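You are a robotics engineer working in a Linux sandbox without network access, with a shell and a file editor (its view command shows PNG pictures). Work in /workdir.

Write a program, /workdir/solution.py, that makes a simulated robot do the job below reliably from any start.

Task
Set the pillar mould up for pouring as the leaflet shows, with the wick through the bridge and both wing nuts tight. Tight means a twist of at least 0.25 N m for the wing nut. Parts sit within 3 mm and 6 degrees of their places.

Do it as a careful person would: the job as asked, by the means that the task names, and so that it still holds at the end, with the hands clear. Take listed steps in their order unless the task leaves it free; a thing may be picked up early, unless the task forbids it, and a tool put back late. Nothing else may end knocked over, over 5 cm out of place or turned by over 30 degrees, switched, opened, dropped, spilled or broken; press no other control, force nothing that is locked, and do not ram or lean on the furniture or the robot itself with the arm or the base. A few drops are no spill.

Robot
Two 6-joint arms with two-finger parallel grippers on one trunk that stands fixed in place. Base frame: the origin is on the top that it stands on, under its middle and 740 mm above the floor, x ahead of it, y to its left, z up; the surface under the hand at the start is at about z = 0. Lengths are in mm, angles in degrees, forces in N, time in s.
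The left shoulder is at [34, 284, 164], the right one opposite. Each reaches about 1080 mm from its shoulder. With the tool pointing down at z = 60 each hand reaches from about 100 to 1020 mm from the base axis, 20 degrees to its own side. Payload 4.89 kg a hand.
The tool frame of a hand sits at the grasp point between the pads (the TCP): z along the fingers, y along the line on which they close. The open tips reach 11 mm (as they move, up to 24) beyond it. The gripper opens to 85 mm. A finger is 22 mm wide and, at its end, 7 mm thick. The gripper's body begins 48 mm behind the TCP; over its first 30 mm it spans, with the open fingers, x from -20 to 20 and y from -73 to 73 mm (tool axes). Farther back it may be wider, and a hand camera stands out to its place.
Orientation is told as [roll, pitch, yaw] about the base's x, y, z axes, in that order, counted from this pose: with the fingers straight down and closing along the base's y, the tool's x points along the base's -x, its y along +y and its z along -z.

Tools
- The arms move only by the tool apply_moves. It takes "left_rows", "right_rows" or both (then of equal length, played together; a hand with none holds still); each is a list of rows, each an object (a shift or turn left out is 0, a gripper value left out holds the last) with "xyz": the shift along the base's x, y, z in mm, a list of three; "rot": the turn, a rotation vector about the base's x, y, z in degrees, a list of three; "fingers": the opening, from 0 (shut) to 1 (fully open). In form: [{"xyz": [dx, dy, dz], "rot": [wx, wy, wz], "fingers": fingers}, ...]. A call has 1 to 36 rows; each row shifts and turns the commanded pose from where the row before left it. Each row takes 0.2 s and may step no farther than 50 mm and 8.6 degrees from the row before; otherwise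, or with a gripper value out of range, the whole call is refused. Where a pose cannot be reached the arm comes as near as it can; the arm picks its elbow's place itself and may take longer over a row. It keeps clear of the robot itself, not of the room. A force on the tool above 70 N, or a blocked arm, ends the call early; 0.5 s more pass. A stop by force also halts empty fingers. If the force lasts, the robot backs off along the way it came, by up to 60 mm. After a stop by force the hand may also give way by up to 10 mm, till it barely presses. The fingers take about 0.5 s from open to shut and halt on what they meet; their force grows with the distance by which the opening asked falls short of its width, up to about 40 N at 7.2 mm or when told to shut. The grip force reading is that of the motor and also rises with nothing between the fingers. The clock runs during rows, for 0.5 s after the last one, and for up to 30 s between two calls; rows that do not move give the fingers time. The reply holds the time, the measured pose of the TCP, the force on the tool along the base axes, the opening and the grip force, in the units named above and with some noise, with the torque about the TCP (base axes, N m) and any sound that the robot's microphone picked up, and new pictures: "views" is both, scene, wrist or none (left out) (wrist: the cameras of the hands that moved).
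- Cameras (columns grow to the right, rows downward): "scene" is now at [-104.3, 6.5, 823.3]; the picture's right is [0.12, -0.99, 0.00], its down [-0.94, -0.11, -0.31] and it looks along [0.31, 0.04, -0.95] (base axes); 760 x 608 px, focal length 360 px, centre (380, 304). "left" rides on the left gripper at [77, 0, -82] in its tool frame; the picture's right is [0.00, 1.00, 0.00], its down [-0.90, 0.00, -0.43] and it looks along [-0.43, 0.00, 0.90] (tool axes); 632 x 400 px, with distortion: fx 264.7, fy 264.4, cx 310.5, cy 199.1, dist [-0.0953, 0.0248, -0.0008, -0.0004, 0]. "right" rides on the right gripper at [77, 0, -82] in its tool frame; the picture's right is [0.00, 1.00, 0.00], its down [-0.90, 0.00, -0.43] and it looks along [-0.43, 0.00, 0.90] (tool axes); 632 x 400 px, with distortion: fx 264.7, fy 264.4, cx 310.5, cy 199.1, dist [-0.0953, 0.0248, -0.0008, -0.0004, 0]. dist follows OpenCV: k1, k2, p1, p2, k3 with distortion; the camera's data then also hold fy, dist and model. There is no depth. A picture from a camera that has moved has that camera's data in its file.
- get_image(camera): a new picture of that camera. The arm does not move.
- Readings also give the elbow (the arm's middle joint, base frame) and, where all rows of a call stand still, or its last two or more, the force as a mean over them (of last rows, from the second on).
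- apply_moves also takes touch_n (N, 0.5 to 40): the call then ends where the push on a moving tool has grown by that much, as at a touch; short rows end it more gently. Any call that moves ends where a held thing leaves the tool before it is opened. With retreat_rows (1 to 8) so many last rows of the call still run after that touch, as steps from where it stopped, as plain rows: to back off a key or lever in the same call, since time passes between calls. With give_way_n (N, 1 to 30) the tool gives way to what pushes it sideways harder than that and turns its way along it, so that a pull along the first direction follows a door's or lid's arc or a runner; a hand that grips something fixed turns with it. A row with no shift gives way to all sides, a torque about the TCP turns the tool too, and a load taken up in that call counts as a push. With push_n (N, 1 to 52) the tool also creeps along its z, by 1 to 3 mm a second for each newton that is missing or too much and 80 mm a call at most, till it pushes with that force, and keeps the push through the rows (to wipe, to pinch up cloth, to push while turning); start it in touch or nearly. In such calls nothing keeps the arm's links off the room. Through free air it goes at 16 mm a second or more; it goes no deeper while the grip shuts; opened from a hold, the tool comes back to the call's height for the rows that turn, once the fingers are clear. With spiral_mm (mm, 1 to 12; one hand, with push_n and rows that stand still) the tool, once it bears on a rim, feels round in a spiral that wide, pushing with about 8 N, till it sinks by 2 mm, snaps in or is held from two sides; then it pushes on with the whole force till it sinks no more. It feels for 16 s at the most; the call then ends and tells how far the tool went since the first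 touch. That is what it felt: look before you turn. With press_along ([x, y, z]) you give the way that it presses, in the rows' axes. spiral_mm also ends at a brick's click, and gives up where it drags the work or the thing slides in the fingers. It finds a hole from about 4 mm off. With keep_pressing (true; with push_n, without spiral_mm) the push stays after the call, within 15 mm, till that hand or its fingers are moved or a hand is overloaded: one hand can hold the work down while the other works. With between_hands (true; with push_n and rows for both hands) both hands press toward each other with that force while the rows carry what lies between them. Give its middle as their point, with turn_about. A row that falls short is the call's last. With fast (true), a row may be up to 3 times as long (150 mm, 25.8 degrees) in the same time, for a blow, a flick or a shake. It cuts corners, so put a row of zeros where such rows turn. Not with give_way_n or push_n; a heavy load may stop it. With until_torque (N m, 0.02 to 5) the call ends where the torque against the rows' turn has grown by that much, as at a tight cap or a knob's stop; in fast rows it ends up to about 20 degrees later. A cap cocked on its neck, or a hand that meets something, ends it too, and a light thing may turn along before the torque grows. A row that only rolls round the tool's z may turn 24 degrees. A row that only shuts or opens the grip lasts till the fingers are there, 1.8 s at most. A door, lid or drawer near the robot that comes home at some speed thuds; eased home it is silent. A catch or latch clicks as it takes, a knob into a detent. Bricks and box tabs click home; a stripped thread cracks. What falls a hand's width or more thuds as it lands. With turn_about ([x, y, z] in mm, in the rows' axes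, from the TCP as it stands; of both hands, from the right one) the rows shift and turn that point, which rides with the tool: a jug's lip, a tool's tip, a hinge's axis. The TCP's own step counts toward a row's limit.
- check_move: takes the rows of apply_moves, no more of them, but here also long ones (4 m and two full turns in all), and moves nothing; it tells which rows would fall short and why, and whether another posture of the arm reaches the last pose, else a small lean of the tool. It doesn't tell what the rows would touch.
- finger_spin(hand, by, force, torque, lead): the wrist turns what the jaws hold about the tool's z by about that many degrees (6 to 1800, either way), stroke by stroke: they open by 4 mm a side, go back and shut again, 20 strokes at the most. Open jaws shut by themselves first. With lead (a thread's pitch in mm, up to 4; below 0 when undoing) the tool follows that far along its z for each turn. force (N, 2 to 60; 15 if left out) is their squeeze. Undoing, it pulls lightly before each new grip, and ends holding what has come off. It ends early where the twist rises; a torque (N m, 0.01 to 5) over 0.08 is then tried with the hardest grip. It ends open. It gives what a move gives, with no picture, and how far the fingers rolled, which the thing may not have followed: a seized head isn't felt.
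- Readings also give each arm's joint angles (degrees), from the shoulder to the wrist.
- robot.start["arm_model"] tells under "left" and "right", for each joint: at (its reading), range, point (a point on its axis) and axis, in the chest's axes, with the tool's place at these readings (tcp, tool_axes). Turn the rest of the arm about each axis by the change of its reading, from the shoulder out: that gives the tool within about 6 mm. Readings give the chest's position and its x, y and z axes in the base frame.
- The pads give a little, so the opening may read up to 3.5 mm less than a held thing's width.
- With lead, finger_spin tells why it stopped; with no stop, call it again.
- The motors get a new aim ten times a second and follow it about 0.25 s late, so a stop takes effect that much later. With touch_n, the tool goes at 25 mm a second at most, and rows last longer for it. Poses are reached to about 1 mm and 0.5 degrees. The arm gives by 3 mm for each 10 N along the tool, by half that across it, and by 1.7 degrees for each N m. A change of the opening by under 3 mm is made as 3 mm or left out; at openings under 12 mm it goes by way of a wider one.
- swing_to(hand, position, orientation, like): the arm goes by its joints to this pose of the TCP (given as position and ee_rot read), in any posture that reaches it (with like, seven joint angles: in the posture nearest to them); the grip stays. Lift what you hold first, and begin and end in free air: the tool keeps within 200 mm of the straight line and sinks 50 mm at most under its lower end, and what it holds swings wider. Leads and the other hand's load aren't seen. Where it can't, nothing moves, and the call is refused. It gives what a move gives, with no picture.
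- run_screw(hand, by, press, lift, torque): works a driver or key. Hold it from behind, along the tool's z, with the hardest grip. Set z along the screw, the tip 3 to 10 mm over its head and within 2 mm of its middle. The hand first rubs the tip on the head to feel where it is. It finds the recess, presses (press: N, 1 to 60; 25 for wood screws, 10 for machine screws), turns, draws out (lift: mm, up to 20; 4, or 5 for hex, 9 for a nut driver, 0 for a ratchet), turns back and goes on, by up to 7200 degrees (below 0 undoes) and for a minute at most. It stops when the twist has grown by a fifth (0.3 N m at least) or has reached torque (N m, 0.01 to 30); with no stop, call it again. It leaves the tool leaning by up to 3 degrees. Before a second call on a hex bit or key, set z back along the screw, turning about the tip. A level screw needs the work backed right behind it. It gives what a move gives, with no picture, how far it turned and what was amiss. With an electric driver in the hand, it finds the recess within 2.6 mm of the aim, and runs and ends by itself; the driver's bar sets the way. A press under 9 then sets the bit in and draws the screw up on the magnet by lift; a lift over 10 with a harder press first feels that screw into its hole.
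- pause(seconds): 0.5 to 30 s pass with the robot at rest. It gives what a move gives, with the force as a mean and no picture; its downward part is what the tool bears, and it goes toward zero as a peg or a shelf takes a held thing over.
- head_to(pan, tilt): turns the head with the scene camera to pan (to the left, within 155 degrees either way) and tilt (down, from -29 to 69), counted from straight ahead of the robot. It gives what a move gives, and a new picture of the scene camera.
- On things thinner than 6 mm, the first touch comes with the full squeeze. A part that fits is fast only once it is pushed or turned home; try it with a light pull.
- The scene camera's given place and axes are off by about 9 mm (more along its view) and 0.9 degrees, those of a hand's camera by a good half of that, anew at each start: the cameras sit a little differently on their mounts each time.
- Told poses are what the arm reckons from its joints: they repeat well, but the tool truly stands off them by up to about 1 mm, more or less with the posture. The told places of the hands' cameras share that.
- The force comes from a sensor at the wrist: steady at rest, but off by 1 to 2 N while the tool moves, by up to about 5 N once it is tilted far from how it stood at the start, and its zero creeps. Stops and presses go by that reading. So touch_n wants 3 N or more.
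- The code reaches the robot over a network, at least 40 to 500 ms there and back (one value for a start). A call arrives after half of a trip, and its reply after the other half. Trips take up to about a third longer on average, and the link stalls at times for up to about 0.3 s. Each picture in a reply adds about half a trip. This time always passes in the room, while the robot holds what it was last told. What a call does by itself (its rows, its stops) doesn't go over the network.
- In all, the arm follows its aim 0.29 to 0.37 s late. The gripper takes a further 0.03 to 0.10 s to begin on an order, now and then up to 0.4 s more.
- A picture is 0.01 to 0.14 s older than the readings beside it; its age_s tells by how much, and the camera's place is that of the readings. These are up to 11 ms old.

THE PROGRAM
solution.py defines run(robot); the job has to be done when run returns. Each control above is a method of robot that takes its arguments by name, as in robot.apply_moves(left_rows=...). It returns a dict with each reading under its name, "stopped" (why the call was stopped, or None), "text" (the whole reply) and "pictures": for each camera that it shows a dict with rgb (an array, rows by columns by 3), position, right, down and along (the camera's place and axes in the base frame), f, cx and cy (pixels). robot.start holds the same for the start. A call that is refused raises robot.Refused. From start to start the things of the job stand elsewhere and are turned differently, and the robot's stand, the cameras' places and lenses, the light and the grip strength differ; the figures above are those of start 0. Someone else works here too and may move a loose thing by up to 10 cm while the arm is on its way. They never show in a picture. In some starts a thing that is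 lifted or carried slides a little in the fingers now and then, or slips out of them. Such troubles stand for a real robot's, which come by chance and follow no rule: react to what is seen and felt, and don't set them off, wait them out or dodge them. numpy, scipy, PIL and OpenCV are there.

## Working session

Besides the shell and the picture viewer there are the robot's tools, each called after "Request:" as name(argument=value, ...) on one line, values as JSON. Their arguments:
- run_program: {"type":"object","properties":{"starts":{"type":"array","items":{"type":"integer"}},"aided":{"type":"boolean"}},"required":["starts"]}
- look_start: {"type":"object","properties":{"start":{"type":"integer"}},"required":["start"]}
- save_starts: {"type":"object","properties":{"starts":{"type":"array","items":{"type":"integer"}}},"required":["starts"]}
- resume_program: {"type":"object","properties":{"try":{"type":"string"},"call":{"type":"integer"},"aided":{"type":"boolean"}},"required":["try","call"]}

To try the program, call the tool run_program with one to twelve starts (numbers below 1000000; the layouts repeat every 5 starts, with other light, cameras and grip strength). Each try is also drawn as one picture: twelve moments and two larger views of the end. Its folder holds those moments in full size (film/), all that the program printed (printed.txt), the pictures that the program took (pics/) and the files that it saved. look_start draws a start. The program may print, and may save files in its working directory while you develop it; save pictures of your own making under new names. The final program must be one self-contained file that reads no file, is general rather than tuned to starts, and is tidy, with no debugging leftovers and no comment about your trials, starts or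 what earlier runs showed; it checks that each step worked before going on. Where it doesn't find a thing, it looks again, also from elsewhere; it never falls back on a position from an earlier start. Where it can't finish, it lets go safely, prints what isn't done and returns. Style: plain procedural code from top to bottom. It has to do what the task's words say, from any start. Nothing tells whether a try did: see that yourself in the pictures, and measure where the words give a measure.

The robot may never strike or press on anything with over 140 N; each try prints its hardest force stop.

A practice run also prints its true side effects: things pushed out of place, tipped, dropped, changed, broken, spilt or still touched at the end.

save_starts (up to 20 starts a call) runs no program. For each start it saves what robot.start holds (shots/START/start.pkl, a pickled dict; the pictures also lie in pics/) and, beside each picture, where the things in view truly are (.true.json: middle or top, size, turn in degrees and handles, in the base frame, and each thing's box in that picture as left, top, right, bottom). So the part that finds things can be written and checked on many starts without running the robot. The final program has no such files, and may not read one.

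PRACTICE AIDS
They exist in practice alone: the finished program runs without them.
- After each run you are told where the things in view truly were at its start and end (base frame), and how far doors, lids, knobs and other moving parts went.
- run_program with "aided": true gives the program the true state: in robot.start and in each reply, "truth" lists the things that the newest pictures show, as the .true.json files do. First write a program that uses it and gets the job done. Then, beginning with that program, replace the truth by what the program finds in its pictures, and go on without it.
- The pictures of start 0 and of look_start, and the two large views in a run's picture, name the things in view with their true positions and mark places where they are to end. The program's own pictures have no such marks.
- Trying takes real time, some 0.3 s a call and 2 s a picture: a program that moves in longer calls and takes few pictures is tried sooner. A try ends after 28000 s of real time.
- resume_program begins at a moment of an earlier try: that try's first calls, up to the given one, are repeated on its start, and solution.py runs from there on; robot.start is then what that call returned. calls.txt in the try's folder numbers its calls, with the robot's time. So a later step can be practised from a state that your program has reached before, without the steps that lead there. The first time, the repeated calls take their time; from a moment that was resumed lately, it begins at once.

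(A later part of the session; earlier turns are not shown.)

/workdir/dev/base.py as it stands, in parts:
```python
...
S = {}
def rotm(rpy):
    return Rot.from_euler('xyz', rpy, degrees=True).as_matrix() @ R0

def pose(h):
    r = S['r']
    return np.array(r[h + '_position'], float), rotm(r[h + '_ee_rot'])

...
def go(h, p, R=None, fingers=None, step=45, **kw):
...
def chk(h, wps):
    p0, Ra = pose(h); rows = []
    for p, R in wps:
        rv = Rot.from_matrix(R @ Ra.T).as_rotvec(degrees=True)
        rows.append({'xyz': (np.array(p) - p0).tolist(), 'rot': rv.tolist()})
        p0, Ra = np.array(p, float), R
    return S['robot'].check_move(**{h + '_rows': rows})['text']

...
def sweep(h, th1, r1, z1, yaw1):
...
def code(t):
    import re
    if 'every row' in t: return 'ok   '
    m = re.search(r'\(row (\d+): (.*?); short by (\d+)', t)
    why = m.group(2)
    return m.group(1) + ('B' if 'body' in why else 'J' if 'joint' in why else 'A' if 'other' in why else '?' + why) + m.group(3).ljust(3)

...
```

Request:
run_program(starts=[0], aided=true)

```text
start 0: the program ran to its end; ended at 70 s after 225 calls; force stops 0; side effects: none; picture: runs/008_start0/film.png
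truly, at the start (base frame, mm): mould stand middle [188.0, 30.0, 71.0], turned -85.0 degrees; pink mould seal middle [113.0, 287.0, 23.0], turned -86.0 degrees; long wick middle [119.0, 203.0, 66.0], turned -86.0 degrees; mould shell middle [208.0, 300.0, 57.0], turned -86.0 degrees; mould shell middle [215.0, 212.0, 57.0], turned -86.0 degrees; orange clamp band middle [103.0, -167.0, 20.0], turned -83.0 degrees; blue pouring collar middle [113.0, -259.0, 23.0], turned -83.0 degrees; wick bridge middle [193.0, -203.0, 24.0], turned -83.0 degrees; wing nut middle [32.0, -182.0, 22.0], turned -83.0 degrees; wing nut middle [41.0, -261.0, 22.0], turned -83.0 degrees; pillar mould leaflet middle [441.0, 61.0, 133.0], turned -101.0 degrees
truly, at the end (base frame, mm): mould stand middle [188.0, 30.0, 71.0], turned -85.0 degrees; pink mould seal middle [113.0, 287.0, 23.0], turned -86.0 degrees; long wick middle [119.0, 203.0, 66.0], turned -86.0 degrees; mould shell middle [277.0, 293.0, 23.0], turned -101.0 degrees; mould shell middle [215.0, 212.0, 57.0], turned -86.0 degrees; orange clamp band middle [103.0, -167.0, 20.0], turned -83.0 degrees; blue pouring collar middle [113.0, -259.0, 23.0], turned -83.0 degrees; wick bridge middle [193.0, -203.0, 24.0], turned -83.0 degrees; wing nut middle [32.0, -182.0, 22.0], turned -83.0 degrees; wing nut middle [41.0, -261.0, 22.0], turned -83.0 degrees; pillar mould leaflet middle [441.0, 61.0, 133.0], turned -101.0 degrees; shell board middle [168.0, 253.0, 7.0], turned -86.0 degrees; collar board middle [116.0, -212.0, 11.0], turned -83.0 degrees; red chime candle middle [231.0, -783.0, 39.0], turned -90.0 degrees; red chime candle middle [231.0, -743.0, 39.0], turned -90.0 degrees; brass mast middle [339.0, -773.0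, 92.0], turned -90.0 degrees
truly, parts that move: room door lever turns from 0 (shut) to 40 (open) degrees: -0 at the start, -0 to -0 on the way, -0 at the end; room door turns from 0 (shut) to 100 (open) degrees: 0 at the start, 0 to 0 on the way, 0 at the end
A11  4A11 
right (89, 267, 40)    4A9   ok    ok    5B5   4A7   ok    5A108
right (175, 294, 40)   4A50  4A32  4A18  4A13  4A49  4A32  4A47 
right (162, 298, 40)   4A54  4A39  4A19  4A17  4A53  4A39  4A49 
right (60, 300, 40)    4A58  4A23  5A108 5A108 4A57  4A23  4A32 
right (102, 184, 100)  ok    ok    ok    ok    ok    ok    ok   
right (183, 287, 110)  4A43  4A22  4A11  4A6   4A42  4A20  4A42 
right (208, 300, 110)  4A60  4A28  4A24  4A26  4A60  4A28  4A54 
right (267, 267, 110)  ok    ok    ok    ok    ok    4A9   4A16 
sweep right [320.5, -286.0, 520.1] [-0.1, -23.8, 0.0, 81.5, 57.8, 89.8, -0.1] None
sweep right [194.2, -679.0, 519.9] [-89.7, -23.8, 0.0, 81.5, 57.7, 90.3, 0.3] None
sweep right [194.6, -870.4, 430.0] [-89.9, -4.2, 0.0, 81.8, 77.3, 89.9, 0.0] None
sweep left [194.2, 679.3, 520.5] [-89.9, -23.8, 0.0, 81.4, 57.6, 90.1, 0.2] None
sweep left [318.8, 286.3, 521.3] [0.0, -23.9, 0.0, 81.5, 57.6, 90.1, -0.2] None
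left (28, -149, 38)   [0, 0, 0] 5B27  5B23  5B22  5B23  5B26  5B30  5B32 
left (28, -149, 38)   [4, 0, 0] ok    ok    ok    ok    ok    ok    ok   
left (28, -149, 38)   [0, 4, 0] ok    ok    ok    ok    ok    ok    ok   
left (28, -149, 38)   [0, 8, 0] ok    ok    ok    ok    ok    ok    ok   
left (28, -149, 38)   [8, 0, 0] ok    ok    ok    ok    ok    ok    ok   
left (28, -149, 38)   [-8, 0, 0] 5B61  5B57  5B54  5B54  5B56  5B58  5B61 
left (28, -149, 38)   [0, 15, 0] ok    ok    ok    ok    ok    ok    ok   
left (10, -140, 38)   [0, 0, 0] 4B13  4B12  4B11  4B11  4B12  4B13  4B13 
left (10, -140, 38)   [4, 0, 0] 5B62  5B58  5B57  5B58  5B62  5B61  5B62 
left (10, -140, 38)   [0, 4, 0] 5B44  5B40  5B39  5B39  5B41  5B45  5B48 
left (10, -140, 38)   [0, 8, 0] ok    ok    ok    ok    ok    ok    ok   
left (10, -140, 38)   [8, 0, 0] ok    ok    ok    ok    ok    ok    ok   
left (10, -140, 38)   [-8, 0, 0] 4B17  4B16  4B16  4B15  4B16  4B17  4B17 
left (10, -140, 38)   [0, 15, 0] ok    ok    ok    ok    ok    ok    ok   
left (60, -310, 38)   [0, 0, 0] 4A91  4A39  4A45  4A67  4A89  4A48  4A80 
left (60, -310, 38)   [4, 0, 0] 4A95  4A47  4A54  4A74  4A94  4A67  4A89 
left (60, -310, 38)   [0, 4, 0] 4A89  4A36  4A44  4A68  4A88  4A51  4A79 
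left (60, -310, 38)   [0, 8, 0] 4A88  4A36  4A44  4A70  4A88  4A53  4A76 
left (60, -310, 38)   [8, 0, 0] 4A98  4A57  4A63  4A82  4A98  4A80  4A98 
left (60, -310, 38)   [-8, 0, 0] 4A80  4A33  4A24  4A47  4A79  4A32  4A60 
left (60, -310, 38)   [0, 15, 0] 4A85  4A36  4A42  4A70  4A85  4A54  4A103
```

```bash
cd /workdir; head -18 runs/008_start0/printed.txt
```

```text
sweep left [319.7, 286.5, 520.3] [-0.2, -24.0, 0.0, 81.7, 57.8, 89.9, -0.2] None
sweep left [193.9, 679.9, 520.1] [-90.2, -23.6, 0.0, 81.3, 57.3, 89.8, -0.1] None
sweep left [194.6, 870.4, 429.1] [-89.8, -4.4, 0.0, 82.1, 77.8, 90.2, 0.3] None
right (113, 287, 40)   4A24  4A12  5A76  4A16  4A23  4A11  4A11 
right (89, 267, 40)    4A9   ok    ok    5B5   4A7   ok    5A108
right (175, 294, 40)   4A50  4A32  4A18  4A13  4A49  4A32  4A47 
right (162, 298, 40)   4A54  4A39  4A19  4A17  4A53  4A39  4A49 
right (60, 300, 40)    4A58  4A23  5A108 5A108 4A57  4A23  4A32 
right (102, 184, 100)  ok    ok    ok    ok    ok    ok    ok   
right (183, 287, 110)  4A43  4A22  4A11  4A6   4A42  4A20  4A42 
right (208, 300, 110)  4A60  4A28  4A24  4A26  4A60  4A28  4A54 
right (267, 267, 110)  ok    ok    ok    ok    ok    4A9   4A16 
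sweep right [320.5, -286.0, 520.1] [-0.1, -23.8, 0.0, 81.5, 57.8, 89.8, -0.1] None
sweep right [194.2, -679.0, 519.9] [-89.7, -23.8, 0.0, 81.5, 57.7, 90.3, 0.3] None
sweep right [194.6, -870.4, 430.0] [-89.9, -4.2, 0.0, 81.8, 77.3, 89.9, 0.0] None
sweep left [194.2, 679.3, 520.5] [-89.9, -23.8, 0.0, 81.4, 57.6, 90.1, 0.2] None
sweep left [318.8, 286.3, 521.3] [0.0, -23.9, 0.0, 81.5, 57.6, 90.1, -0.2] None
left (28, -149, 38)   [0, 0, 0] 5B27  5B23  5B22  5B23  5B26  5B30  5B32 
```

```bash
cd /workdir; ls runs/008_start0/film; head -12 runs/008_start0/calls.txt; python3 -c "
import cv2,numpy as np,glob
f=sorted(glob.glob('runs/008_start0/film/*.png'))
ims=[cv2.imread(x) for x in f[:4]]
print(ims[0].shape)
h,w=ims[0].shape[:2]
cv2.imwrite('tmp/m.png',np.hstack([cv2.resize(i[int(h*.25):int(h*.65),int(w*.1):int(w*.5)],None,fx=2,fy=2) for i in ims]))"
```

```text
00_0s.png
01_9s.png
02_14s.png
03_24s.png
04_30s.png
05_37s.png
06_44s.png
07_49s.png
08_54s.png
09_64s.png
10_69s.png
11_70s.png
1 1.4 s apply_moves
2 3.8 s apply_moves
3 8.6 s apply_moves
4 10.7 s apply_moves
5 12.1 s apply_moves
6 14.1 s apply_moves
7 15.4 s apply_moves
8 15.6 s check_move
9 15.7 s check_move
10 15.9 s check_move
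11 16.1 s check_move
12 16.2 s check_move
(400, 640, 3)
```

View /workdir/tmp/m.png

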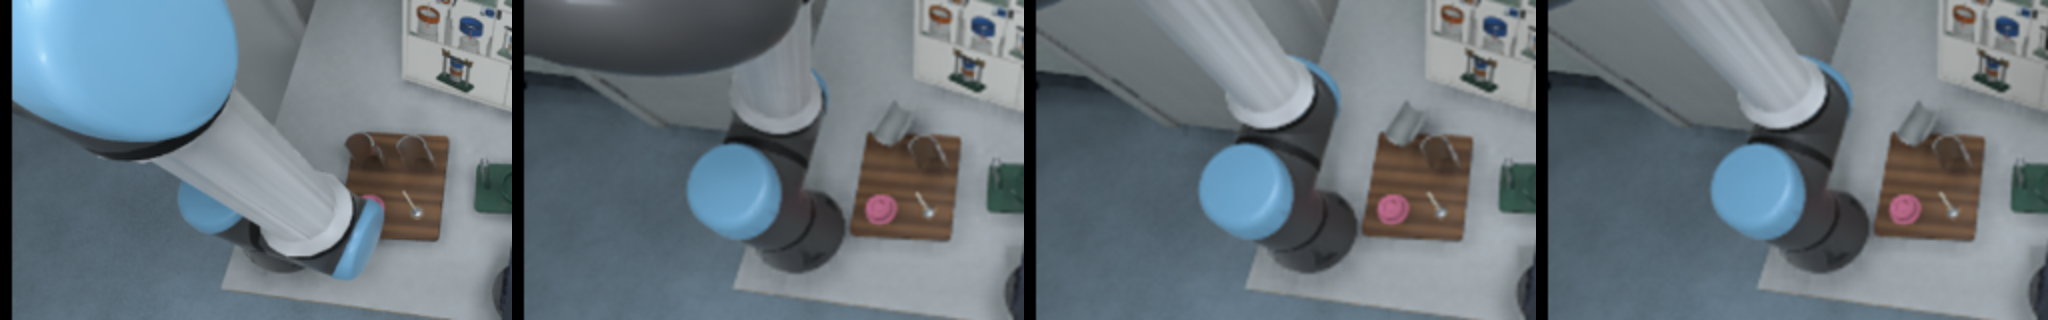

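```bash
cd /workdir; cat dev/base.py > solution.py; cat >> solution.py <<'EOF'

def run(robot):
    S['robot'] = robot; S['r'] = robot.start
    PT = {'right': [(113, 287, 40), (89, 267, 40), (175, 294, 40), (151, 292, 40), (60, 290, 40), (183, 287, 110), (208, 300, 110), (143, 19, 40)],
          'left': [(113, -259, 35), (115, -276, 35), (41, -261, 38), (42, -278, 38), (23, -183, 38), (143, 19, 150)]}
    for h, o, s in (('right', 'left', -1), ('left', 'right', 1)):
        if h == 'right':
            p, _ = pose(h)
            go(h, [p[0], p[1], 400])
            p, _ = pose(o)
            go(o, [p[0], p[1], 400])
        sweep(o, 0, 200, 520, 0)
        sweep(o, -30, 120, 520, s * 30)
        sweep(o, -75, 120, 520, s * 75)
        if h == 'left':
            sweep(h, -30, 120, 520, -s * 30)
            sweep(h, -20, 300, 450, 0)
        go(h, [280, s * 100, 400])
        go(h, [250, s * 20, 300])
        for th, r, z in ((-75, 120, 520), (-90, 120, 520), (-110, 120, 520)):
            sweep(o, th, r, z, -s * th)
            for pt in PT[h]:
                out = []
                for yaw in (-180, -135, -90, -45, 0, 45, 90):
                    R = rotm([0, 0, yaw * s])
                    out.append(code(chk(h, [([250, s * 20, 300], rotm([0, 0, yaw * s / 2])), ([250, 0, 250], R), ([220, 0.7 * pt[1], pt[2]], R), (pt, R)])))
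                print(h, str(pt).ljust(16), *out)
        if h == 'right':
            go(h, [280, s * 100, 400])
EOF
```

```text
(no output)
```

Request:
run_program(starts=[0], aided=true)

```text
start 0: the program ran to its end; ended at 88 s after 315 calls; force stops 0; side effects: none; picture: runs/009_start0/film.png
truly, at the start (base frame, mm): mould stand middle [188.0, 30.0, 71.0], turned -85.0 degrees; pink mould seal middle [113.0, 287.0, 23.0], turned -86.0 degrees; long wick middle [119.0, 203.0, 66.0], turned -86.0 degrees; mould shell middle [208.0, 300.0, 57.0], turned -86.0 degrees; mould shell middle [215.0, 212.0, 57.0], turned -86.0 degrees; orange clamp band middle [103.0, -167.0, 20.0], turned -83.0 degrees; blue pouring collar middle [113.0, -259.0, 23.0], turned -83.0 degrees; wick bridge middle [193.0, -203.0, 24.0], turned -83.0 degrees; wing nut middle [32.0, -182.0, 22.0], turned -83.0 degrees; wing nut middle [41.0, -261.0, 22.0], turned -83.0 degrees; pillar mould leaflet middle [441.0, 61.0, 133.0], turned -101.0 degrees
truly, at the end (base frame, mm): mould stand middle [188.0, 30.0, 71.0], turned -85.0 degrees; pink mould seal middle [113.0, 287.0, 23.0], turned -86.0 degrees; long wick middle [119.0, 203.0, 66.0], turned -86.0 degrees; mould shell middle [208.0, 300.0, 57.0], turned -86.0 degrees; mould shell middle [215.0, 212.0, 57.0], turned -86.0 degrees; orange clamp band middle [103.0, -167.0, 20.0], turned -83.0 degrees; blue pouring collar middle [113.0, -259.0, 23.0], turned -83.0 degrees; wick bridge middle [193.0, -203.0, 24.0], turned -83.0 degrees; wing nut middle [32.0, -182.0, 22.0], turned -83.0 degrees; wing nut middle [41.0, -261.0, 22.0], turned -83.0 degrees; pillar mould leaflet middle [441.0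, 61.0, 133.0], turned -101.0 degrees; shell board middle [168.0, 253.0, 7.0], turned -86.0 degrees; collar board middle [116.0, -212.0, 11.0], turned -83.0 degrees
  ok    ok    ok    ok   
right (143, 19, 40)    ok    ok    ok    ok    ok    ok    ok   
sweep left [-106.9, 352.5, 520.2] [109.9, -38.7, 0.0, 85.8, 46.9, 90.0, -0.4] None
right (113, 287, 40)   4B31  ok    ok    4B31  4B31  4A36  4A24 
right (89, 267, 40)    4B23  ok    ok    4B11  4B22  4A10  4A26 
right (175, 294, 40)   ok    ok    ok    4B6   ok    4A6   ok   
right (151, 292, 40)   ok    ok    ok    4B20  ok    4A20  ok   
right (60, 290, 40)    4B68  4B24  4A13  4B53  4B68  4A63  4A67 
right (183, 287, 110)  ok    ok    ok    ok    ok    ok    ok   
right (208, 300, 110)  ok    ok    ok    ok    ok    ok    ok   
right (143, 19, 40)    ok    ok    ok    ok    ok    ok    ok   
sweep right [259.2, -284.9, 520.1] [0.5, -30.5, 0.0, 84.2, 53.7, 90.1, 0.5] None
sweep right [96.8, -244.5, 520.9] [30.1, -38.9, 0.0, 85.8, 47.1, 90.2, 0.1] None
sweep right [-38.4, -269.7, 519.7] [74.7, -38.9, 0.0, 85.9, 46.8, 89.9, -0.4] None
sweep left [96.6, 244.5, 520.1] [30.2, -39.1, 0.0, 86.0, 47.2, 90.2, 0.4] None
sweep left [296.0, 191.3, 449.8] [19.9, -22.9, 0.0, 92.4, 69.0, 89.8, 19.9] None
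sweep right [-38.5, -269.6, 519.7] [75.5, -38.8, 0.0, 86.0, 47.1, 90.3, 0.5] None
left (113, -259, 35)  4B8   ok    ok    ok    4B8   ok    4A7  
left (115, -276, 35)  4B24  ok    ok    4B15  4B24  4A26  4A18 
left (41, -261, 38)   4B31  ok    ok    ok    4B31  4A18  4A52 
left (42, -278, 38)   4B57  4B23  ok    4B46  4B58  4A31  4A72 
left (23, -183, 38)   ok    ok    ok    ok    ok    ok    ok   
left (143, 19, 150)   ok    ok    ok    ok    ok    ok    ok   
sweep right [-73.0, -299.5, 520.4] [88.9, -39.2, 0.0, 85.9, 46.9, 89.7, -1.1] None
left (113, -259, 35)  4B8   ok    ok    ok    4B8   ok    4A6  
left (115, -276, 35)  4B24  ok    ok    4B15  4B24  4A25  4A17 
left (41, -261, 38)   4B31  ok    ok    ok    4B31  ok    4A50 
left (42, -278, 38)   4B57  4B23  ok    4B46  4B57  4B23  4A71 
left (23, -183, 38)   ok    ok    ok    ok    ok    ok    ok   
left (143, 19, 150)   ok    ok    ok    ok    ok    ok    ok   
sweep right [-106.7, -353.5, 520.2] [110.4, -38.7, 0.0, 85.8, 47.0, 90.2, 0.4] None
left (113, -259, 35)  4B8   ok    ok    ok    4B8   ok    4A4  
left (115, -276, 35)  4B24  ok    ok    4B15  4B24  4A22  4A15 
left (41, -261, 38)   4B31  ok    ok    ok    4B31  ok    4A47 
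left (42, -278, 38)   4B57  4B23  ok    4B46  4B57  4B23  4A68 
left (23, -183, 38)   ok    ok    ok    ok    ok    ok    ok   
left (143, 19, 150)   ok    ok    ok    ok    ok    ok    ok
```

```bash
cd /workdir; head -36 runs/009_start0/printed.txt
```

```text
sweep left [259.5, 286.2, 519.9] [-0.1, -30.7, 0.0, 84.4, 53.8, 89.9, -0.1] None
sweep left [96.8, 244.0, 519.7] [30.3, -38.7, 0.0, 85.9, 47.0, 90.1, 0.3] None
sweep left [-37.7, 269.4, 519.9] [74.5, -38.9, 0.0, 85.9, 46.8, 89.9, -0.4] None
sweep left [-38.9, 269.5, 520.8] [75.1, -38.7, 0.0, 85.7, 46.8, 90.0, 0.2] None
right (113, 287, 40)   4B31  ok    ok    4B31  4B31  4A40  4A27 
right (89, 267, 40)    4B23  ok    ok    4B11  4B22  4A18  4A30 
right (175, 294, 40)   ok    ok    ok    4B6   ok    4A9   ok   
right (151, 292, 40)   ok    ok    ok    4B20  ok    4A23  ok   
right (60, 290, 40)    4B68  4B24  4A18  4B53  4B67  4A68  4A70 
right (183, 287, 110)  ok    ok    ok    ok    ok    ok    ok   
right (208, 300, 110)  ok    ok    ok    ok    ok    ok    ok   
right (143, 19, 40)    ok    ok    ok    ok    ok    ok    ok   
sweep left [-73.3, 299.8, 519.3] [89.5, -39.3, 0.0, 86.2, 47.3, 89.9, -0.6] None
right (113, 287, 40)   4B31  ok    ok    4B31  4B31  4A39  4A26 
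right (89, 267, 40)    4B23  ok    ok    4B11  4B22  4A14  4A29 
right (175, 294, 40)   ok    ok    ok    4B6   ok    4A8   ok   
right (151, 292, 40)   ok    ok    ok    4B20  ok    4A22  ok   
right (60, 290, 40)    4B68  4B24  4A17  4B53  4B67  4A67  4A68 
right (183, 287, 110)  ok    ok    ok    ok    ok    ok    ok   
right (208, 300, 110)  ok    ok    ok    ok    ok    ok    ok   
right (143, 19, 40)    ok    ok    ok    ok    ok    ok    ok   
sweep left [-106.9, 352.5, 520.2] [109.9, -38.7, 0.0, 85.8, 46.9, 90.0, -0.4] None
right (113, 287, 40)   4B31  ok    ok    4B31  4B31  4A36  4A24 
right (89, 267, 40)    4B23  ok    ok    4B11  4B22  4A10  4A26 
right (175, 294, 40)   ok    ok    ok    4B6   ok    4A6   ok   
right (151, 292, 40)   ok    ok    ok    4B20  ok    4A20  ok   
right (60, 290, 40)    4B68  4B24  4A13  4B53  4B68  4A63  4A67 
right (183, 287, 110)  ok    ok    ok    ok    ok    ok    ok   
right (208, 300, 110)  ok    ok    ok    ok    ok    ok    ok   
right (143, 19, 40)    ok    ok    ok    ok    ok    ok    ok   
sweep right [259.2, -284.9, 520.1] [0.5, -30.5, 0.0, 84.2, 53.7, 90.1, 0.5] None
sweep right [96.8, -244.5, 520.9] [30.1, -38.9, 0.0, 85.8, 47.1, 90.2, 0.1] None
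sweep right [-38.4, -269.7, 519.7] [74.7, -38.9, 0.0, 85.9, 46.8, 89.9, -0.4] None
sweep left [96.6, 244.5, 520.1] [30.2, -39.1, 0.0, 86.0, 47.2, 90.2, 0.4] None
sweep left [296.0, 191.3, 449.8] [19.9, -22.9, 0.0, 92.4, 69.0, 89.8, 19.9] None
sweep right [-38.5, -269.6, 519.7] [75.5, -38.8, 0.0, 86.0, 47.1, 90.3, 0.5] None
```

```bash
cd /workdir; cat > dev/geo.py <<'EOF'
import numpy as np, cv2, pickle
from scipy.spatial.transform import Rotation as Rot
from scipy.optimize import least_squares
np.set_printoptions(precision=2,suppress=True,linewidth=160)
def load(D,n): return pickle.load(open(f'{D}/{n}.pkl','rb'))
def cam(pic,c=np.zeros(6)):
    R=np.array([pic['right'],pic['down'],pic['along']],float).T
    U,_,V=np.linalg.svd(R); R=U@V
    return np.array(pic['position'],float)+R@c[3:], R@Rot.from_rotvec(c[:3],degrees=True).as_matrix()
def proj(pic,P,c=np.zeros(6)):
    o,R=cam(pic,c); q=(np.atleast_2d(P)-o)@R
    x,y=q[:,0]/q[:,2],q[:,1]/q[:,2]
    k1,k2,p1,p2,k3=pic['dist']; r2=x*x+y*y; g=1+r2*(k1+r2*(k2+r2*k3))
    return np.c_[pic['f']*(x*g+2*p1*x*y+p2*(r2+2*x*x))+pic['cx'],pic['fy']*(y*g+p1*(r2+2*y*y)+2*p2*x*y)+pic['cy']]
def rays(pic,uv,c=np.zeros(6)):
    K=np.array([[pic['f'],0,pic['cx']],[0,pic['fy'],pic['cy']],[0,0,1]])
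    n=cv2.undistortPointsIter(np.asarray(uv,float).reshape(-1,1,2),K,np.array(pic['dist'],float),None,None,(3,30,1e-9)).reshape(-1,2)
    o,R=cam(pic,c); d=np.c_[n,np.ones(len(n))]@R.T
    return o,d/np.linalg.norm(d,axis=1)[:,None]
def atz(pic,uv,z,c=np.zeros(6)):
    o,d=rays(pic,uv,c); return o+d*((z-o[2])/d[:,2])[:,None]
def ortho(pic,c,cx,cy,z,half,res=8,yaw=0):
    g=(np.arange(-half*res,half*res)+0.5)/res
    a,b=np.meshgrid(g,g); cs,sn=np.cos(np.radians(yaw)),np.sin(np.radians(yaw))
    lx,ly=-b,-a
    P=np.c_[(cx+cs*lx-sn*ly).ravel(),(cy+sn*lx+cs*ly).ravel(),np.full(a.size,z)]
    uv=proj(pic,P,c).reshape(a.shape+(2,)).astype(np.float32)
    return cv2.remap(np.ascontiguousarray(pic['rgb'][:,:,::-1]),uv[...,0],uv[...,1],cv2.INTER_CUBIC)
EOF
cat > dev/ba.py <<'EOF'
import sys; sys.path.insert(0,'dev')
from geo import *
def ba(pics,verbose=True):
    sift=cv2.SIFT_create(contrastThreshold=0.02)
    F=[]
    for p in pics:
        g=cv2.cvtColor(p['rgb'],cv2.COLOR_RGB2GRAY)
        g=cv2.resize(g,None,fx=2,fy=2,interpolation=cv2.INTER_CUBIC)
        k,d=sift.detectAndCompute(g,None)
        F.append(((np.array([x.pt for x in k])+0.5-0.25)/2-0.5,d))
    M=[]
    for i in range(len(pics)):
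        for j in range(i+1,len(pics)):
            m=[a for a,b in cv2.BFMatcher().knnMatch(F[i][1],F[j][1],k=2) if a.distance<0.7*b.distance]
            if len(m)<5: continue
            u=F[i][0][[a.queryIdx for a in m]]; v=F[j][0][[a.trainIdx for a in m]]
            ok=np.linalg.norm(u-v,axis=1)>3
            if ok.sum()>3: M.append((i,j,u[ok],v[ok]))
    def res(c,full=False):
        out=[];P=[]
        for i,j,u,v in M:
            o1,d1=rays(pics[i],u,c);o2,d2=rays(pics[j],v,c)
            n=np.cross(d1,d2);nn=np.linalg.norm(n,axis=1);b=o2-o1
            t1=np.einsum('ij,ij->i',np.cross(b,d2),n)/nn**2;t2=np.einsum('ij,ij->i',np.cross(b,d1),n)/nn**2
            e=(n@b)/nn/np.maximum(np.hypot(t1,t2),50)*264
            out.append(e);P.append(o1+d1*t1[:,None])
        return (out,P) if full else np.concatenate(out)
    c=np.zeros(6)
    for fs in (3,1,0.4):
        s=least_squares(lambda c:np.r_[res(c),c[:3]*0.1,c[3:]*0.01],c,loss='cauchy',f_scale=fs);c=s.x
    r=res(c)
    cov=np.linalg.inv(s.jac.T@s.jac)*0.3**2
    print('n',len(r),'med',np.median(abs(r)),'c',c,'sd',np.sqrt(np.diag(cov)))
    return c
if __name__=='__main__':
    D='runs/004_start0'
    for names in ([f'Ls{k}' for k in range(8)],[f'Ls{k}' for k in range(8)]+['Lt0','Lt1'],[f'Lh{k}' for k in range(6)]+['Le0','Le1'],[f'Ls{k}' for k in range(8)]+['Lt0','Lt1']+[f'Lh{k}' for k in range(6)]+['Le0','Le1'],[f'Rs{k}' for k in range(6)],[f'Rs{k}' for k in range(6)]+['Rb0','Rb1','Rb2','Rb3','Rb4','Rn0']):
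        ba([load(D,n)['pic'] for n in names])
    for n in ['Ls0','Ls2','Ls7','Lt1','Lh0','Lh5','Rs0','Rs3','Rb0','Rb3']:
        d=load(D,n);p,R=d['pose'];o,Rc=cam(d['pic'])
        N=np.array([[0,1,0],[-0.9026,0,-0.4305],[-0.4305,0,0.9026]]).T
        print(n,R.T@(o-p),o-p-R@np.array([77,0,-81.8]),Rot.from_matrix(R.T@Rc@N.T).as_rotvec(degrees=True))
EOF
python3 dev/ba.py
```

```text
n 3023 med 0.390330566107707 c [ -0.73  -1.96   4.32   2.53 -14.53  23.11] sd [0.01 0.47 0.99 0.95 2.28 4.72]
n 5207 med 0.3250670950160677 c [ -0.74   0.09  -0.02  -1.52   2.59 -12.18] sd [0.01 0.01 0.02 0.06 0.09 0.18]
n 1605 med 5.82119476267591 c [ -0.51  -0.54  -0.7    2.05   6.12 -16.81] sd [0.04 0.02 0.04 0.06 0.27 0.31]
n 11472 med 4.936001344643078 c [ -0.72   0.09   0.01  -1.58   2.76 -12.4 ] sd [0.01 0.01 0.01 0.03 0.07 0.08]
n 1522 med 0.2468299661552531 c [ -0.08   0.44  -1.18   1.19   7.57 -14.88] sd [0.02 0.89 1.86 1.66 4.21 8.79]
n 2708 med 3.9769184156683135 c [-0.09 -0.04 -0.19  2.09  0.34  0.28] sd [0.02 0.02 0.02 0.08 0.61 1.18]
Ls0 [ 77.4   0.  -81.9] [-0.4  0.   0.1] [ 0.03  0.01 -0.04]
Ls2 [ 76.93  -0.67 -82.  ] [-0.67 -0.07  0.2 ] [ 0.04 -0.    0.01]
Ls7 [ 76.76   0.67 -82.14] [-0.67  0.24  0.34] [-0.01  0.06 -0.07]
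Lt1 [ 76.34  -0.83 -81.83] [-0.98 -0.24  0.35] [-0.04 -0.01 -0.01]
Lh0 [ 77.79   0.08 -81.93] [-0.79  0.08  0.13] [ 0.02  0.   -0.07]
Lh5 [ 76.23   0.71 -81.53] [-1.05  0.05 -0.27] [-0.05  0.01 -0.01]
Rs0 [ 76.1   0.  -81.4] [ 0.9  0.  -0.4] [ 0.01  0.02 -0.02]
Rs3 [ 77.29  -0.22 -81.57] [ 0.36 -0.05 -0.23] [-0.03 -0.01 -0.04]
Rb0 [ 76.19  -0.05 -81.63] [ 0.81 -0.05 -0.17] [-0.03 -0.05 -0.08]
Rb3 [ 76.14  -0.2  -81.77] [ 0.86 -0.19 -0.03] [ 0.01  0.02 -0.  ]
```

```bash
cd /workdir; cat > dev/t1.py <<'EOF'
import sys; sys.path.insert(0,'dev')
from geo import *
D='runs/004_start0'
cL=np.array([-0.73,0.09,0.0,-1.55,2.7,-12.3])
def grid(im,half,res,step=10):
    im=im.copy()
    for t in range(-(half//step)*step,half+1,step):
        k=int((t+half)*res)
        for s in range(-(half//step)*step,half+1,step):
            cv2.circle(im,(k,int((s+half)*res)),1,(0,255,255),-1)
    return im
def crop(n,P,w,h,s):
    p=load(D,n)['pic'];u=proj(p,P,cL)[0]
    M=np.array([[-1/s,0,u[0]+w/2/s],[0,-1/s,u[1]+h/2/s]])
    return cv2.warpAffine(np.ascontiguousarray(p['rgb'][:,:,::-1]),M,(w,h),flags=cv2.INTER_CUBIC|cv2.WARP_INVERSE_MAP)
a=[crop('Lh0',[205,212,70],480,480,4),crop('Lh3',[205,212,80],480,480,4),crop('Lh5',[205,212,70],480,480,4),crop('Le0',[208,300,60],480,480,3)]
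b=[crop('Le0',[113,287,22],480,480,6),crop('Le0',[119,203,40],480,480,3.5),crop('Lt1',[183,88,130],480,480,8),crop('Ls2',[183,88,135],480,480,8)]
cv2.imwrite('tmp/m.png',np.vstack([np.hstack(a),np.hstack(b)]))
EOF
python3 dev/t1.py
```

```text
(no output)
```

View /workdir/tmp/m.png

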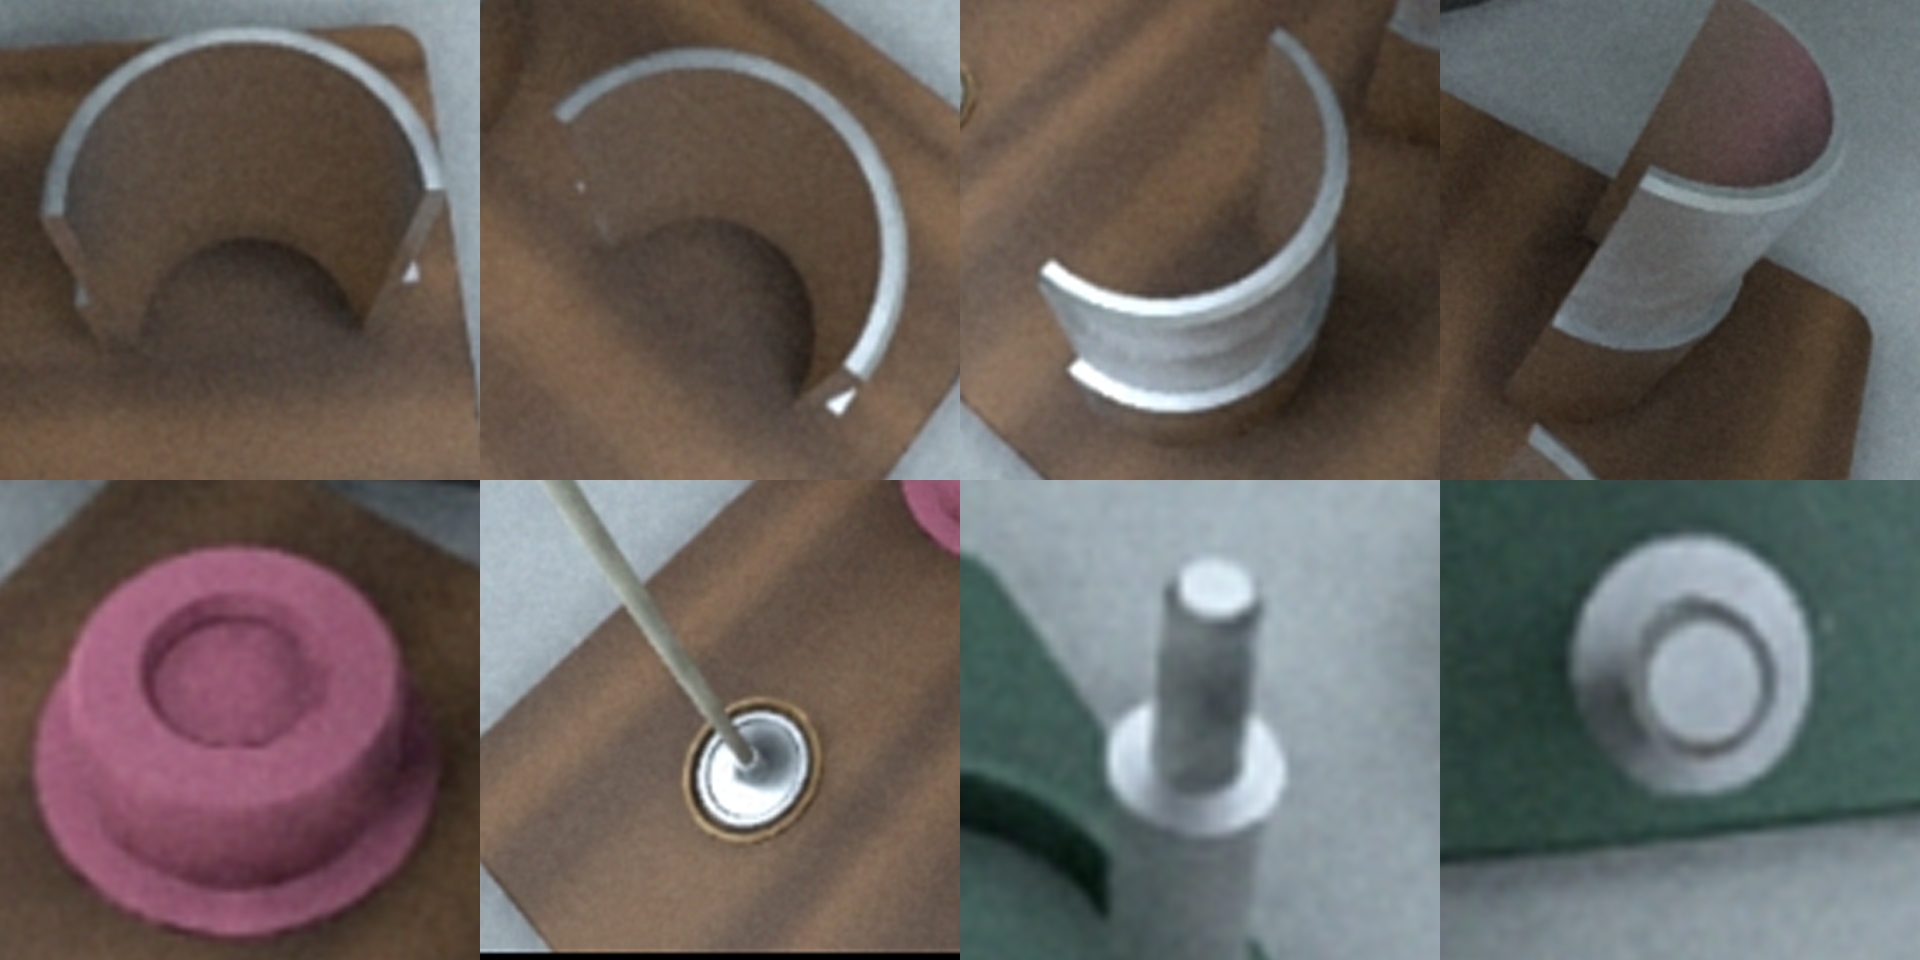

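```bash
cd /workdir; cat >> dev/geo.py <<'EOF'

def sample(img,uv):
    return cv2.remap(img,uv[...,0].astype(np.float32),uv[...,1].astype(np.float32),cv2.INTER_LINEAR,borderMode=cv2.BORDER_REPLICATE)
def edges(img,uv,n,reach,step=0.25):
    s=np.arange(-reach-1,reach+1.01,step)
    pr=sample(img,uv[:,None,:]+s[None,:,None]*n[:,None,:])
    k=int(0.75/step)
    g=np.linalg.norm(pr[:,2*k:]-pr[:,:-2*k],axis=2); s=s[k:-k]
    from scipy.ndimage import gaussian_filter1d
    g=gaussian_filter1d(g,1.5,axis=1)
    i=np.clip(np.argmax(g*np.exp(-0.5*(s/reach)**2),axis=1),1,len(s)-2); a=np.arange(len(g))
    for _ in range(4):
        i=np.clip(i+(g[a,i+1]>g[a,i]).astype(int)-(g[a,i-1]>g[a,i]).astype(int),1,len(s)-2)
    den=g[a,i-1]-2*g[a,i]+g[a,i+1]
    off=s[i]+step*np.clip(0.5*(g[a,i-1]-g[a,i+1])/np.minimum(den,-1e-6),-1,1)
    return off,g[a,i]
def fitcurve(pics,c,fn,x0,free=None,reaches=(4,2.5,1.5,1.5),minc=8,show=None):
    x=np.array(x0,float); free=np.array(range(len(x)) if free is None else free)
    imgs=[cv2.GaussianBlur(p['rgb'].astype(np.float32),(0,0),0.6) for p in pics]
    for reach in reaches:
        obs=[]
        for p,img in zip(pics,imgs):
            o,_=cam(p,c); P,T,vis=fn(x,o); uv=proj(p,P,c); t=proj(p,P+0.1*T,c)-uv; t/=np.linalg.norm(t,axis=1)[:,None]; n=np.c_[t[:,1],-t[:,0]]
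            off,g=edges(img,uv,n,reach)
            ok=vis&(g>minc)&(uv[:,0]>4)&(uv[:,0]<627)&(uv[:,1]>4)&(uv[:,1]<395)
            obs.append((p,o,uv+off[:,None]*n,n,ok))
        def res(z):
            y=x.copy();y[free]=z
            return np.concatenate([np.einsum('ij,ij->i',proj(p,fn(y,o)[0],c)-e,n)[ok] for p,o,e,n,ok in obs])
        s=least_squares(res,x[free],loss='cauchy',f_scale=0.4); x[free]=s.x
    r=res(x[free])
    return x,len(r),np.median(abs(r))
def circle(side=None,a0=0,a1=360,N=90):
    def fn(x,o):
        a=np.radians(np.linspace(a0,a1,N)); u=np.c_[np.cos(a),np.sin(a),0*a]
        P=x[:3]+x[3]*u; f=np.einsum('ij,ij->i',u,o-P)/np.linalg.norm((o-P)[:,:2],axis=1)
        vis=np.ones(N,bool) if side is None else (f>0.2 if side=='near' else f<-0.2)
        return P,np.c_[-u[:,1],u[:,0],0*a],vis
    return fn
EOF
cat > dev/t1.py <<'EOF'
import sys; sys.path.insert(0,'dev')
from geo import *
D='runs/004_start0'
cL=np.array([-0.73,0.09,0.0,-1.55,2.7,-12.3])
P=lambda *n:[load(D,k)['pic'] for k in n]
st=P(*[f'Ls{k}' for k in range(8)],'Lt0','Lt1')
def f(name,pics,fn,x0,**k):
    x,n,m=fitcurve(pics,cL,fn,x0,**k); print(name.ljust(22),x,n,round(m,2)); return x
for z in (18,22,26):
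    for r in (28,31.5):
        f(f'ring {z} {r}',st,circle(),[188,30,z,r],reaches=(2,1.5,1.5,1),minc=5)
for s in (1,-1):
    c=np.array([188,30])+s*58*np.array([np.cos(np.radians(95)),np.sin(np.radians(95))])
    for z in (120,124,128):
        f('post top',st,circle('near'),[*c,z,7])
    f('stud top',st,circle(),[*c,142,3],reaches=(2,1.5,1.5,1))
def rect(x,o):
    t=np.linspace(-0.85,0.85,30); c,s=np.cos(np.radians(x[3])),np.sin(np.radians(x[3])); u=np.array([c,s,0]);v=np.array([-s,c,0])
    Ps=[];Ts=[];V=[]
    for n,e,a,b in ((u,v,x[4],x[5]),(-u,v,x[4],x[5]),(v,u,x[5],x[4]),(-v,u,x[5],x[4])):
        Q=x[:3]+n*a+t[:,None]*e*b; Ps.append(Q);Ts.append(np.tile(e,(30,1)));V.append((o-Q)@n<0)
    return np.vstack(Ps),np.vstack(Ts),np.concatenate(V)
f('base',st,rect,[188,30,12,95,78,46])
se=P('Lh2','Lh3','Lh4','Lh5','Le0','Le1')
f('seal top far',se,circle('far'),[113,287,33,21],reaches=(2,1.5,1))
f('seal top',se,circle(),[113,287,33,21],reaches=(2,1.5,1),minc=4)
f('seal recess',se,circle(),[113,287,33,11.5],reaches=(2,1.5,1),minc=4)
f('seal flange',se,circle('near'),[113,287,12,27.5],reaches=(2,1.5,1))
f('tab',se,circle(),[119,203,13,10],reaches=(1.5,1,1))
sh=P('Lh0','Lh1','Lh2','Lh3','Lh4','Lh5')
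f('shell out',sh,circle(None,-80,88),[202,211,102,24.5],reaches=(4,2,1.5,1))
f('shell in',sh,circle(None,-80,88),[202,211,102,21.5],reaches=(3,2,1.5,1))
ims=[ortho(sh[1],cL,202,211,102,30,8),ortho(sh[3],cL,202,211,102,30,8),ortho(se[4],cL,113,287,33,30,8),ortho(st[0],cL,188,30,22,40,6)]
cv2.imwrite('tmp/m.png',np.hstack(ims))
EOF
python3 dev/t1.py
```

```text
ring 18 28             [187.06  30.08  25.24  29.41] 900 0.11
ring 18 31.5           [187.06  30.08  25.23  29.41] 900 0.12
ring 22 28             [187.06  30.08  25.23  29.41] 900 0.12
ring 22 31.5           [188.33  31.49  25.18  31.  ] 900 0.39
ring 26 28             [187.06  30.08  25.24  29.41] 900 0.12
ring 26 31.5           [188.4   31.44  25.18  31.02] 900 0.38
post top               [181.78  85.76 121.67   7.51] 278 0.15
post top               [183.37  87.51 122.61   6.13] 291 0.76
post top               [183.21  87.51 121.52   5.49] 327 0.74
stud top               [181.88  85.69 142.74   2.98] 852 0.29
post top               [192.35 -25.36 121.85   7.44] 317 0.24
post top               [193.49 -28.6  122.19   6.9 ] 322 0.71
post top               [194.62 -24.79 125.71   5.64] 331 0.97
stud top               [192.41 -25.53 142.8    2.98] 825 0.23
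base                   [187.09  30.04  12.8   95.45  78.03  46.22] 956 0.15
seal top far           [112.2  286.64  32.83  20.74] 270 0.13
seal top               [112.03 286.52  33.03  20.68] 540 0.3
seal recess            [112.35 286.6   33.37  12.28] 540 0.21
seal flange            [112.31 286.57  15.37  27.31] 189 0.11
tab                    [118.61 202.93  14.56  10.13] 507 0.13
shell out              [200.28 210.99 100.57  24.8 ] 540 0.27
shell in               [200.03 210.99 102.5   21.89] 540 0.12
```

View /workdir/tmp/m.png

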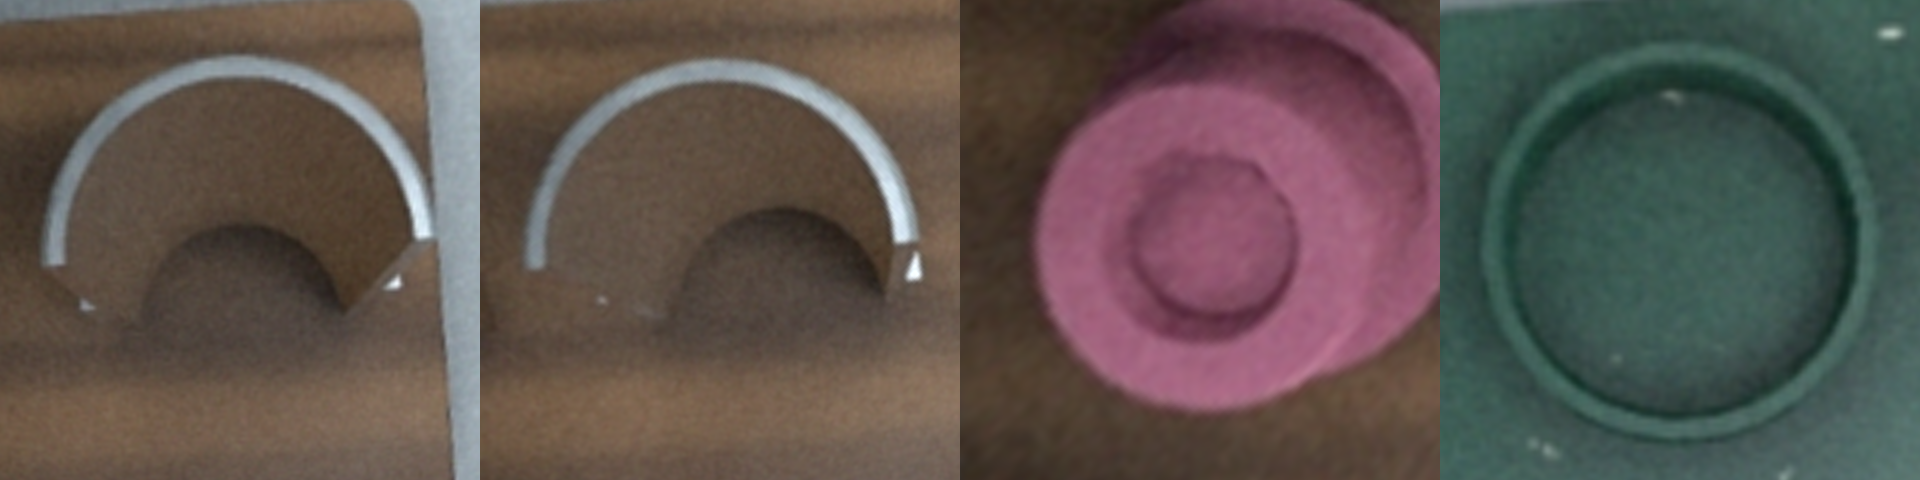

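```bash
cd /workdir; cat > dev/t1.py <<'EOF'
import sys; sys.path.insert(0,'dev')
from geo import *
D='runs/004_start0'
P=lambda *n:[load(D,k)['pic'] for k in n]
def stand(x,o):
    c,s=np.cos(np.radians(x[2])),np.sin(np.radians(x[2])); u=np.array([c,s,0]);v=np.array([-s,c,0]); C=np.array([x[0],x[1],x[3]]);Z=np.array([0,0,1.])
    t=np.linspace(-0.85,0.85,30);Ps=[];Ts=[];V=[]
    for n,e,a,b in ((u,v,78,46.1),(-u,v,78,46.1),(v,u,46.1,78),(-v,u,46.1,78)):
        Q=C+12*Z+n*a+t[:,None]*e*b; Ps.append(Q);Ts.append(np.tile(e,(30,1)));V.append((o-Q)@n<0)
    for cc,r,side,N in ((C+24.5*Z,29.4,None,60),(C+56*u+121*Z,7.5,'near',30),(C-56*u+121*Z,7.5,'near',30),(C+56*u+142*Z,3,None,20),(C-56*u+142*Z,3,None,20)):
        a,b,d=circle(side,N=N)(np.r_[cc,r],o);Ps.append(a);Ts.append(b);V.append(d)
    return np.vstack(Ps),np.vstack(Ts),np.concatenate(V)
def calib(pics,x0,c0,zfree=False):
    x=np.r_[x0,c0].astype(float)
    imgs=[cv2.GaussianBlur(p['rgb'].astype(np.float32),(0,0),0.6) for p in pics]
    for reach in (5,4,2.5,1.5,1.5):
        obs=[];c=x[4:]
        for p,img in zip(pics,imgs):
            o,_=cam(p,c); P_,T,vis=stand(x,o); uv=proj(p,P_,c); t=proj(p,P_+0.1*T,c)-uv; t/=np.linalg.norm(t,axis=1)[:,None]; n=np.c_[t[:,1],-t[:,0]]
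            off,g=edges(img,uv,n,reach); ok=vis&(g>8)&(uv[:,0]>4)&(uv[:,0]<627)&(uv[:,1]>4)&(uv[:,1]<395)
            obs.append((p,o,uv+off[:,None]*n,n,ok))
        res=lambda y:np.r_[np.concatenate([np.einsum('ij,ij->i',proj(p,stand(y,o)[0],y[4:])-e,n)[ok] for p,o,e,n,ok in obs]),y[3]*(0.01 if zfree else 30)]
        s=least_squares(res,x,loss='cauchy',f_scale=0.4);x=s.x
    print(x,np.median(abs(res(x))),'sd',np.sqrt(np.diag(np.linalg.inv(s.jac.T@s.jac)))*0.3);return x[4:]
cL=np.array([-0.73,0.09,0.0,-1.55,2.7,-12.3])
calib(P(*[f'Ls{k}' for k in range(8)]),[187,30,95.4,0],cL)
calib(P(*[f'Ls{k}' for k in range(8)],'Lt0','Lt1'),[187,30,95.4,0],cL,True)
calib(P('Ls0','Ls2','Ls7'),[187,30,95.4,0],cL)
cR=calib(P(*[f'Rs{k}' for k in range(6)]),[188,30,95.4,0],[-0.09,-0.04,-0.19,2.09,0.34,0.28])
cR=calib(P(*[f'Rs{k}' for k in range(6)]),[188,30,95.4,0],cR)
def f(name,pics,fn,x0,**k):
    x,n,m=fitcurve(pics,cR,fn,x0,**k); print(name.ljust(22),x,n,round(m,2)); return x
rb=P('Rb1','Rb2','Rb3','Rb4')
f('band top out',rb[1:],circle('far'),[103,-167,28,29])
f('band top in',rb[1:],circle('near'),[103,-167,28,26],reaches=(2,1.5,1))
f('collar top out',rb[1:],circle('far'),[113,-259,34,29])
f('collar top in',rb[1:],circle(),[113,-259,34,26],reaches=(2,1.5,1),minc=4)
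ims=[ortho(rb[1],cR,103,-167,28,34,7),ortho(rb[3],cR,113,-259,34,34,7),ortho(rb[2],cR,32,-182,22,24,10)[2:-2,2:-2],ortho(load(D,'Rn0')['pic'],cR,32,-182,22,24,10,-130)[2:-2,2:-2]]
b=ortho(load(D,'Rb0')['pic'],cR,193,-203,28,80,12,7)[760:1160,8:-8]
cv2.imwrite('tmp/m.png',np.vstack([np.hstack(ims),b]))
EOF
python3 dev/t1.py
```

```text
[187.1   30.11  93.11  -0.    -0.76  -0.88   2.1    0.34   2.24 -11.66] 0.16035850617647712 sd [0.01 0.01 0.91 0.01 0.01 0.4  0.82 0.79 0.04 0.04]
[187.1   30.1   95.5    0.83  -0.74   0.17  -0.04  -1.75   2.69 -12.39] 0.1580642665779268 sd [0.01 0.01 0.07 0.07 0.01 0.03 0.06 0.08 0.05 0.07]
[187.15  29.98  96.67  -0.    -0.77   0.68  -1.11  -2.77   2.25 -11.66] 0.1468944978383906 sd [0.03 0.05 3.61 0.01 0.02 1.57 3.25 3.15 0.15 0.09]
[188.19  29.67 101.18   0.    -0.13   2.52  -5.32  -2.99  -1.44   3.61] 0.12194769887005974 sd [0.01 0.01 1.1  0.01 0.01 0.48 0.99 0.89 0.06 0.04]
[188.19  29.67  99.84   0.    -0.13   1.94  -4.11  -1.9   -1.48   3.58] 0.12482030576523427 sd [0.01 0.01 0.94 0.01 0.01 0.41 0.85 0.76 0.05 0.04]
band top out           [ 102.73 -167.44   28.67   27.61] 169 0.93
band top in            [ 104.58 -165.33   27.17   27.47] 47 0.61
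collar top out         [ 117.2  -259.42   32.76   27.84] 103 0.82
collar top in          [ 114.86 -259.84   34.14   25.97] 181 0.76
```

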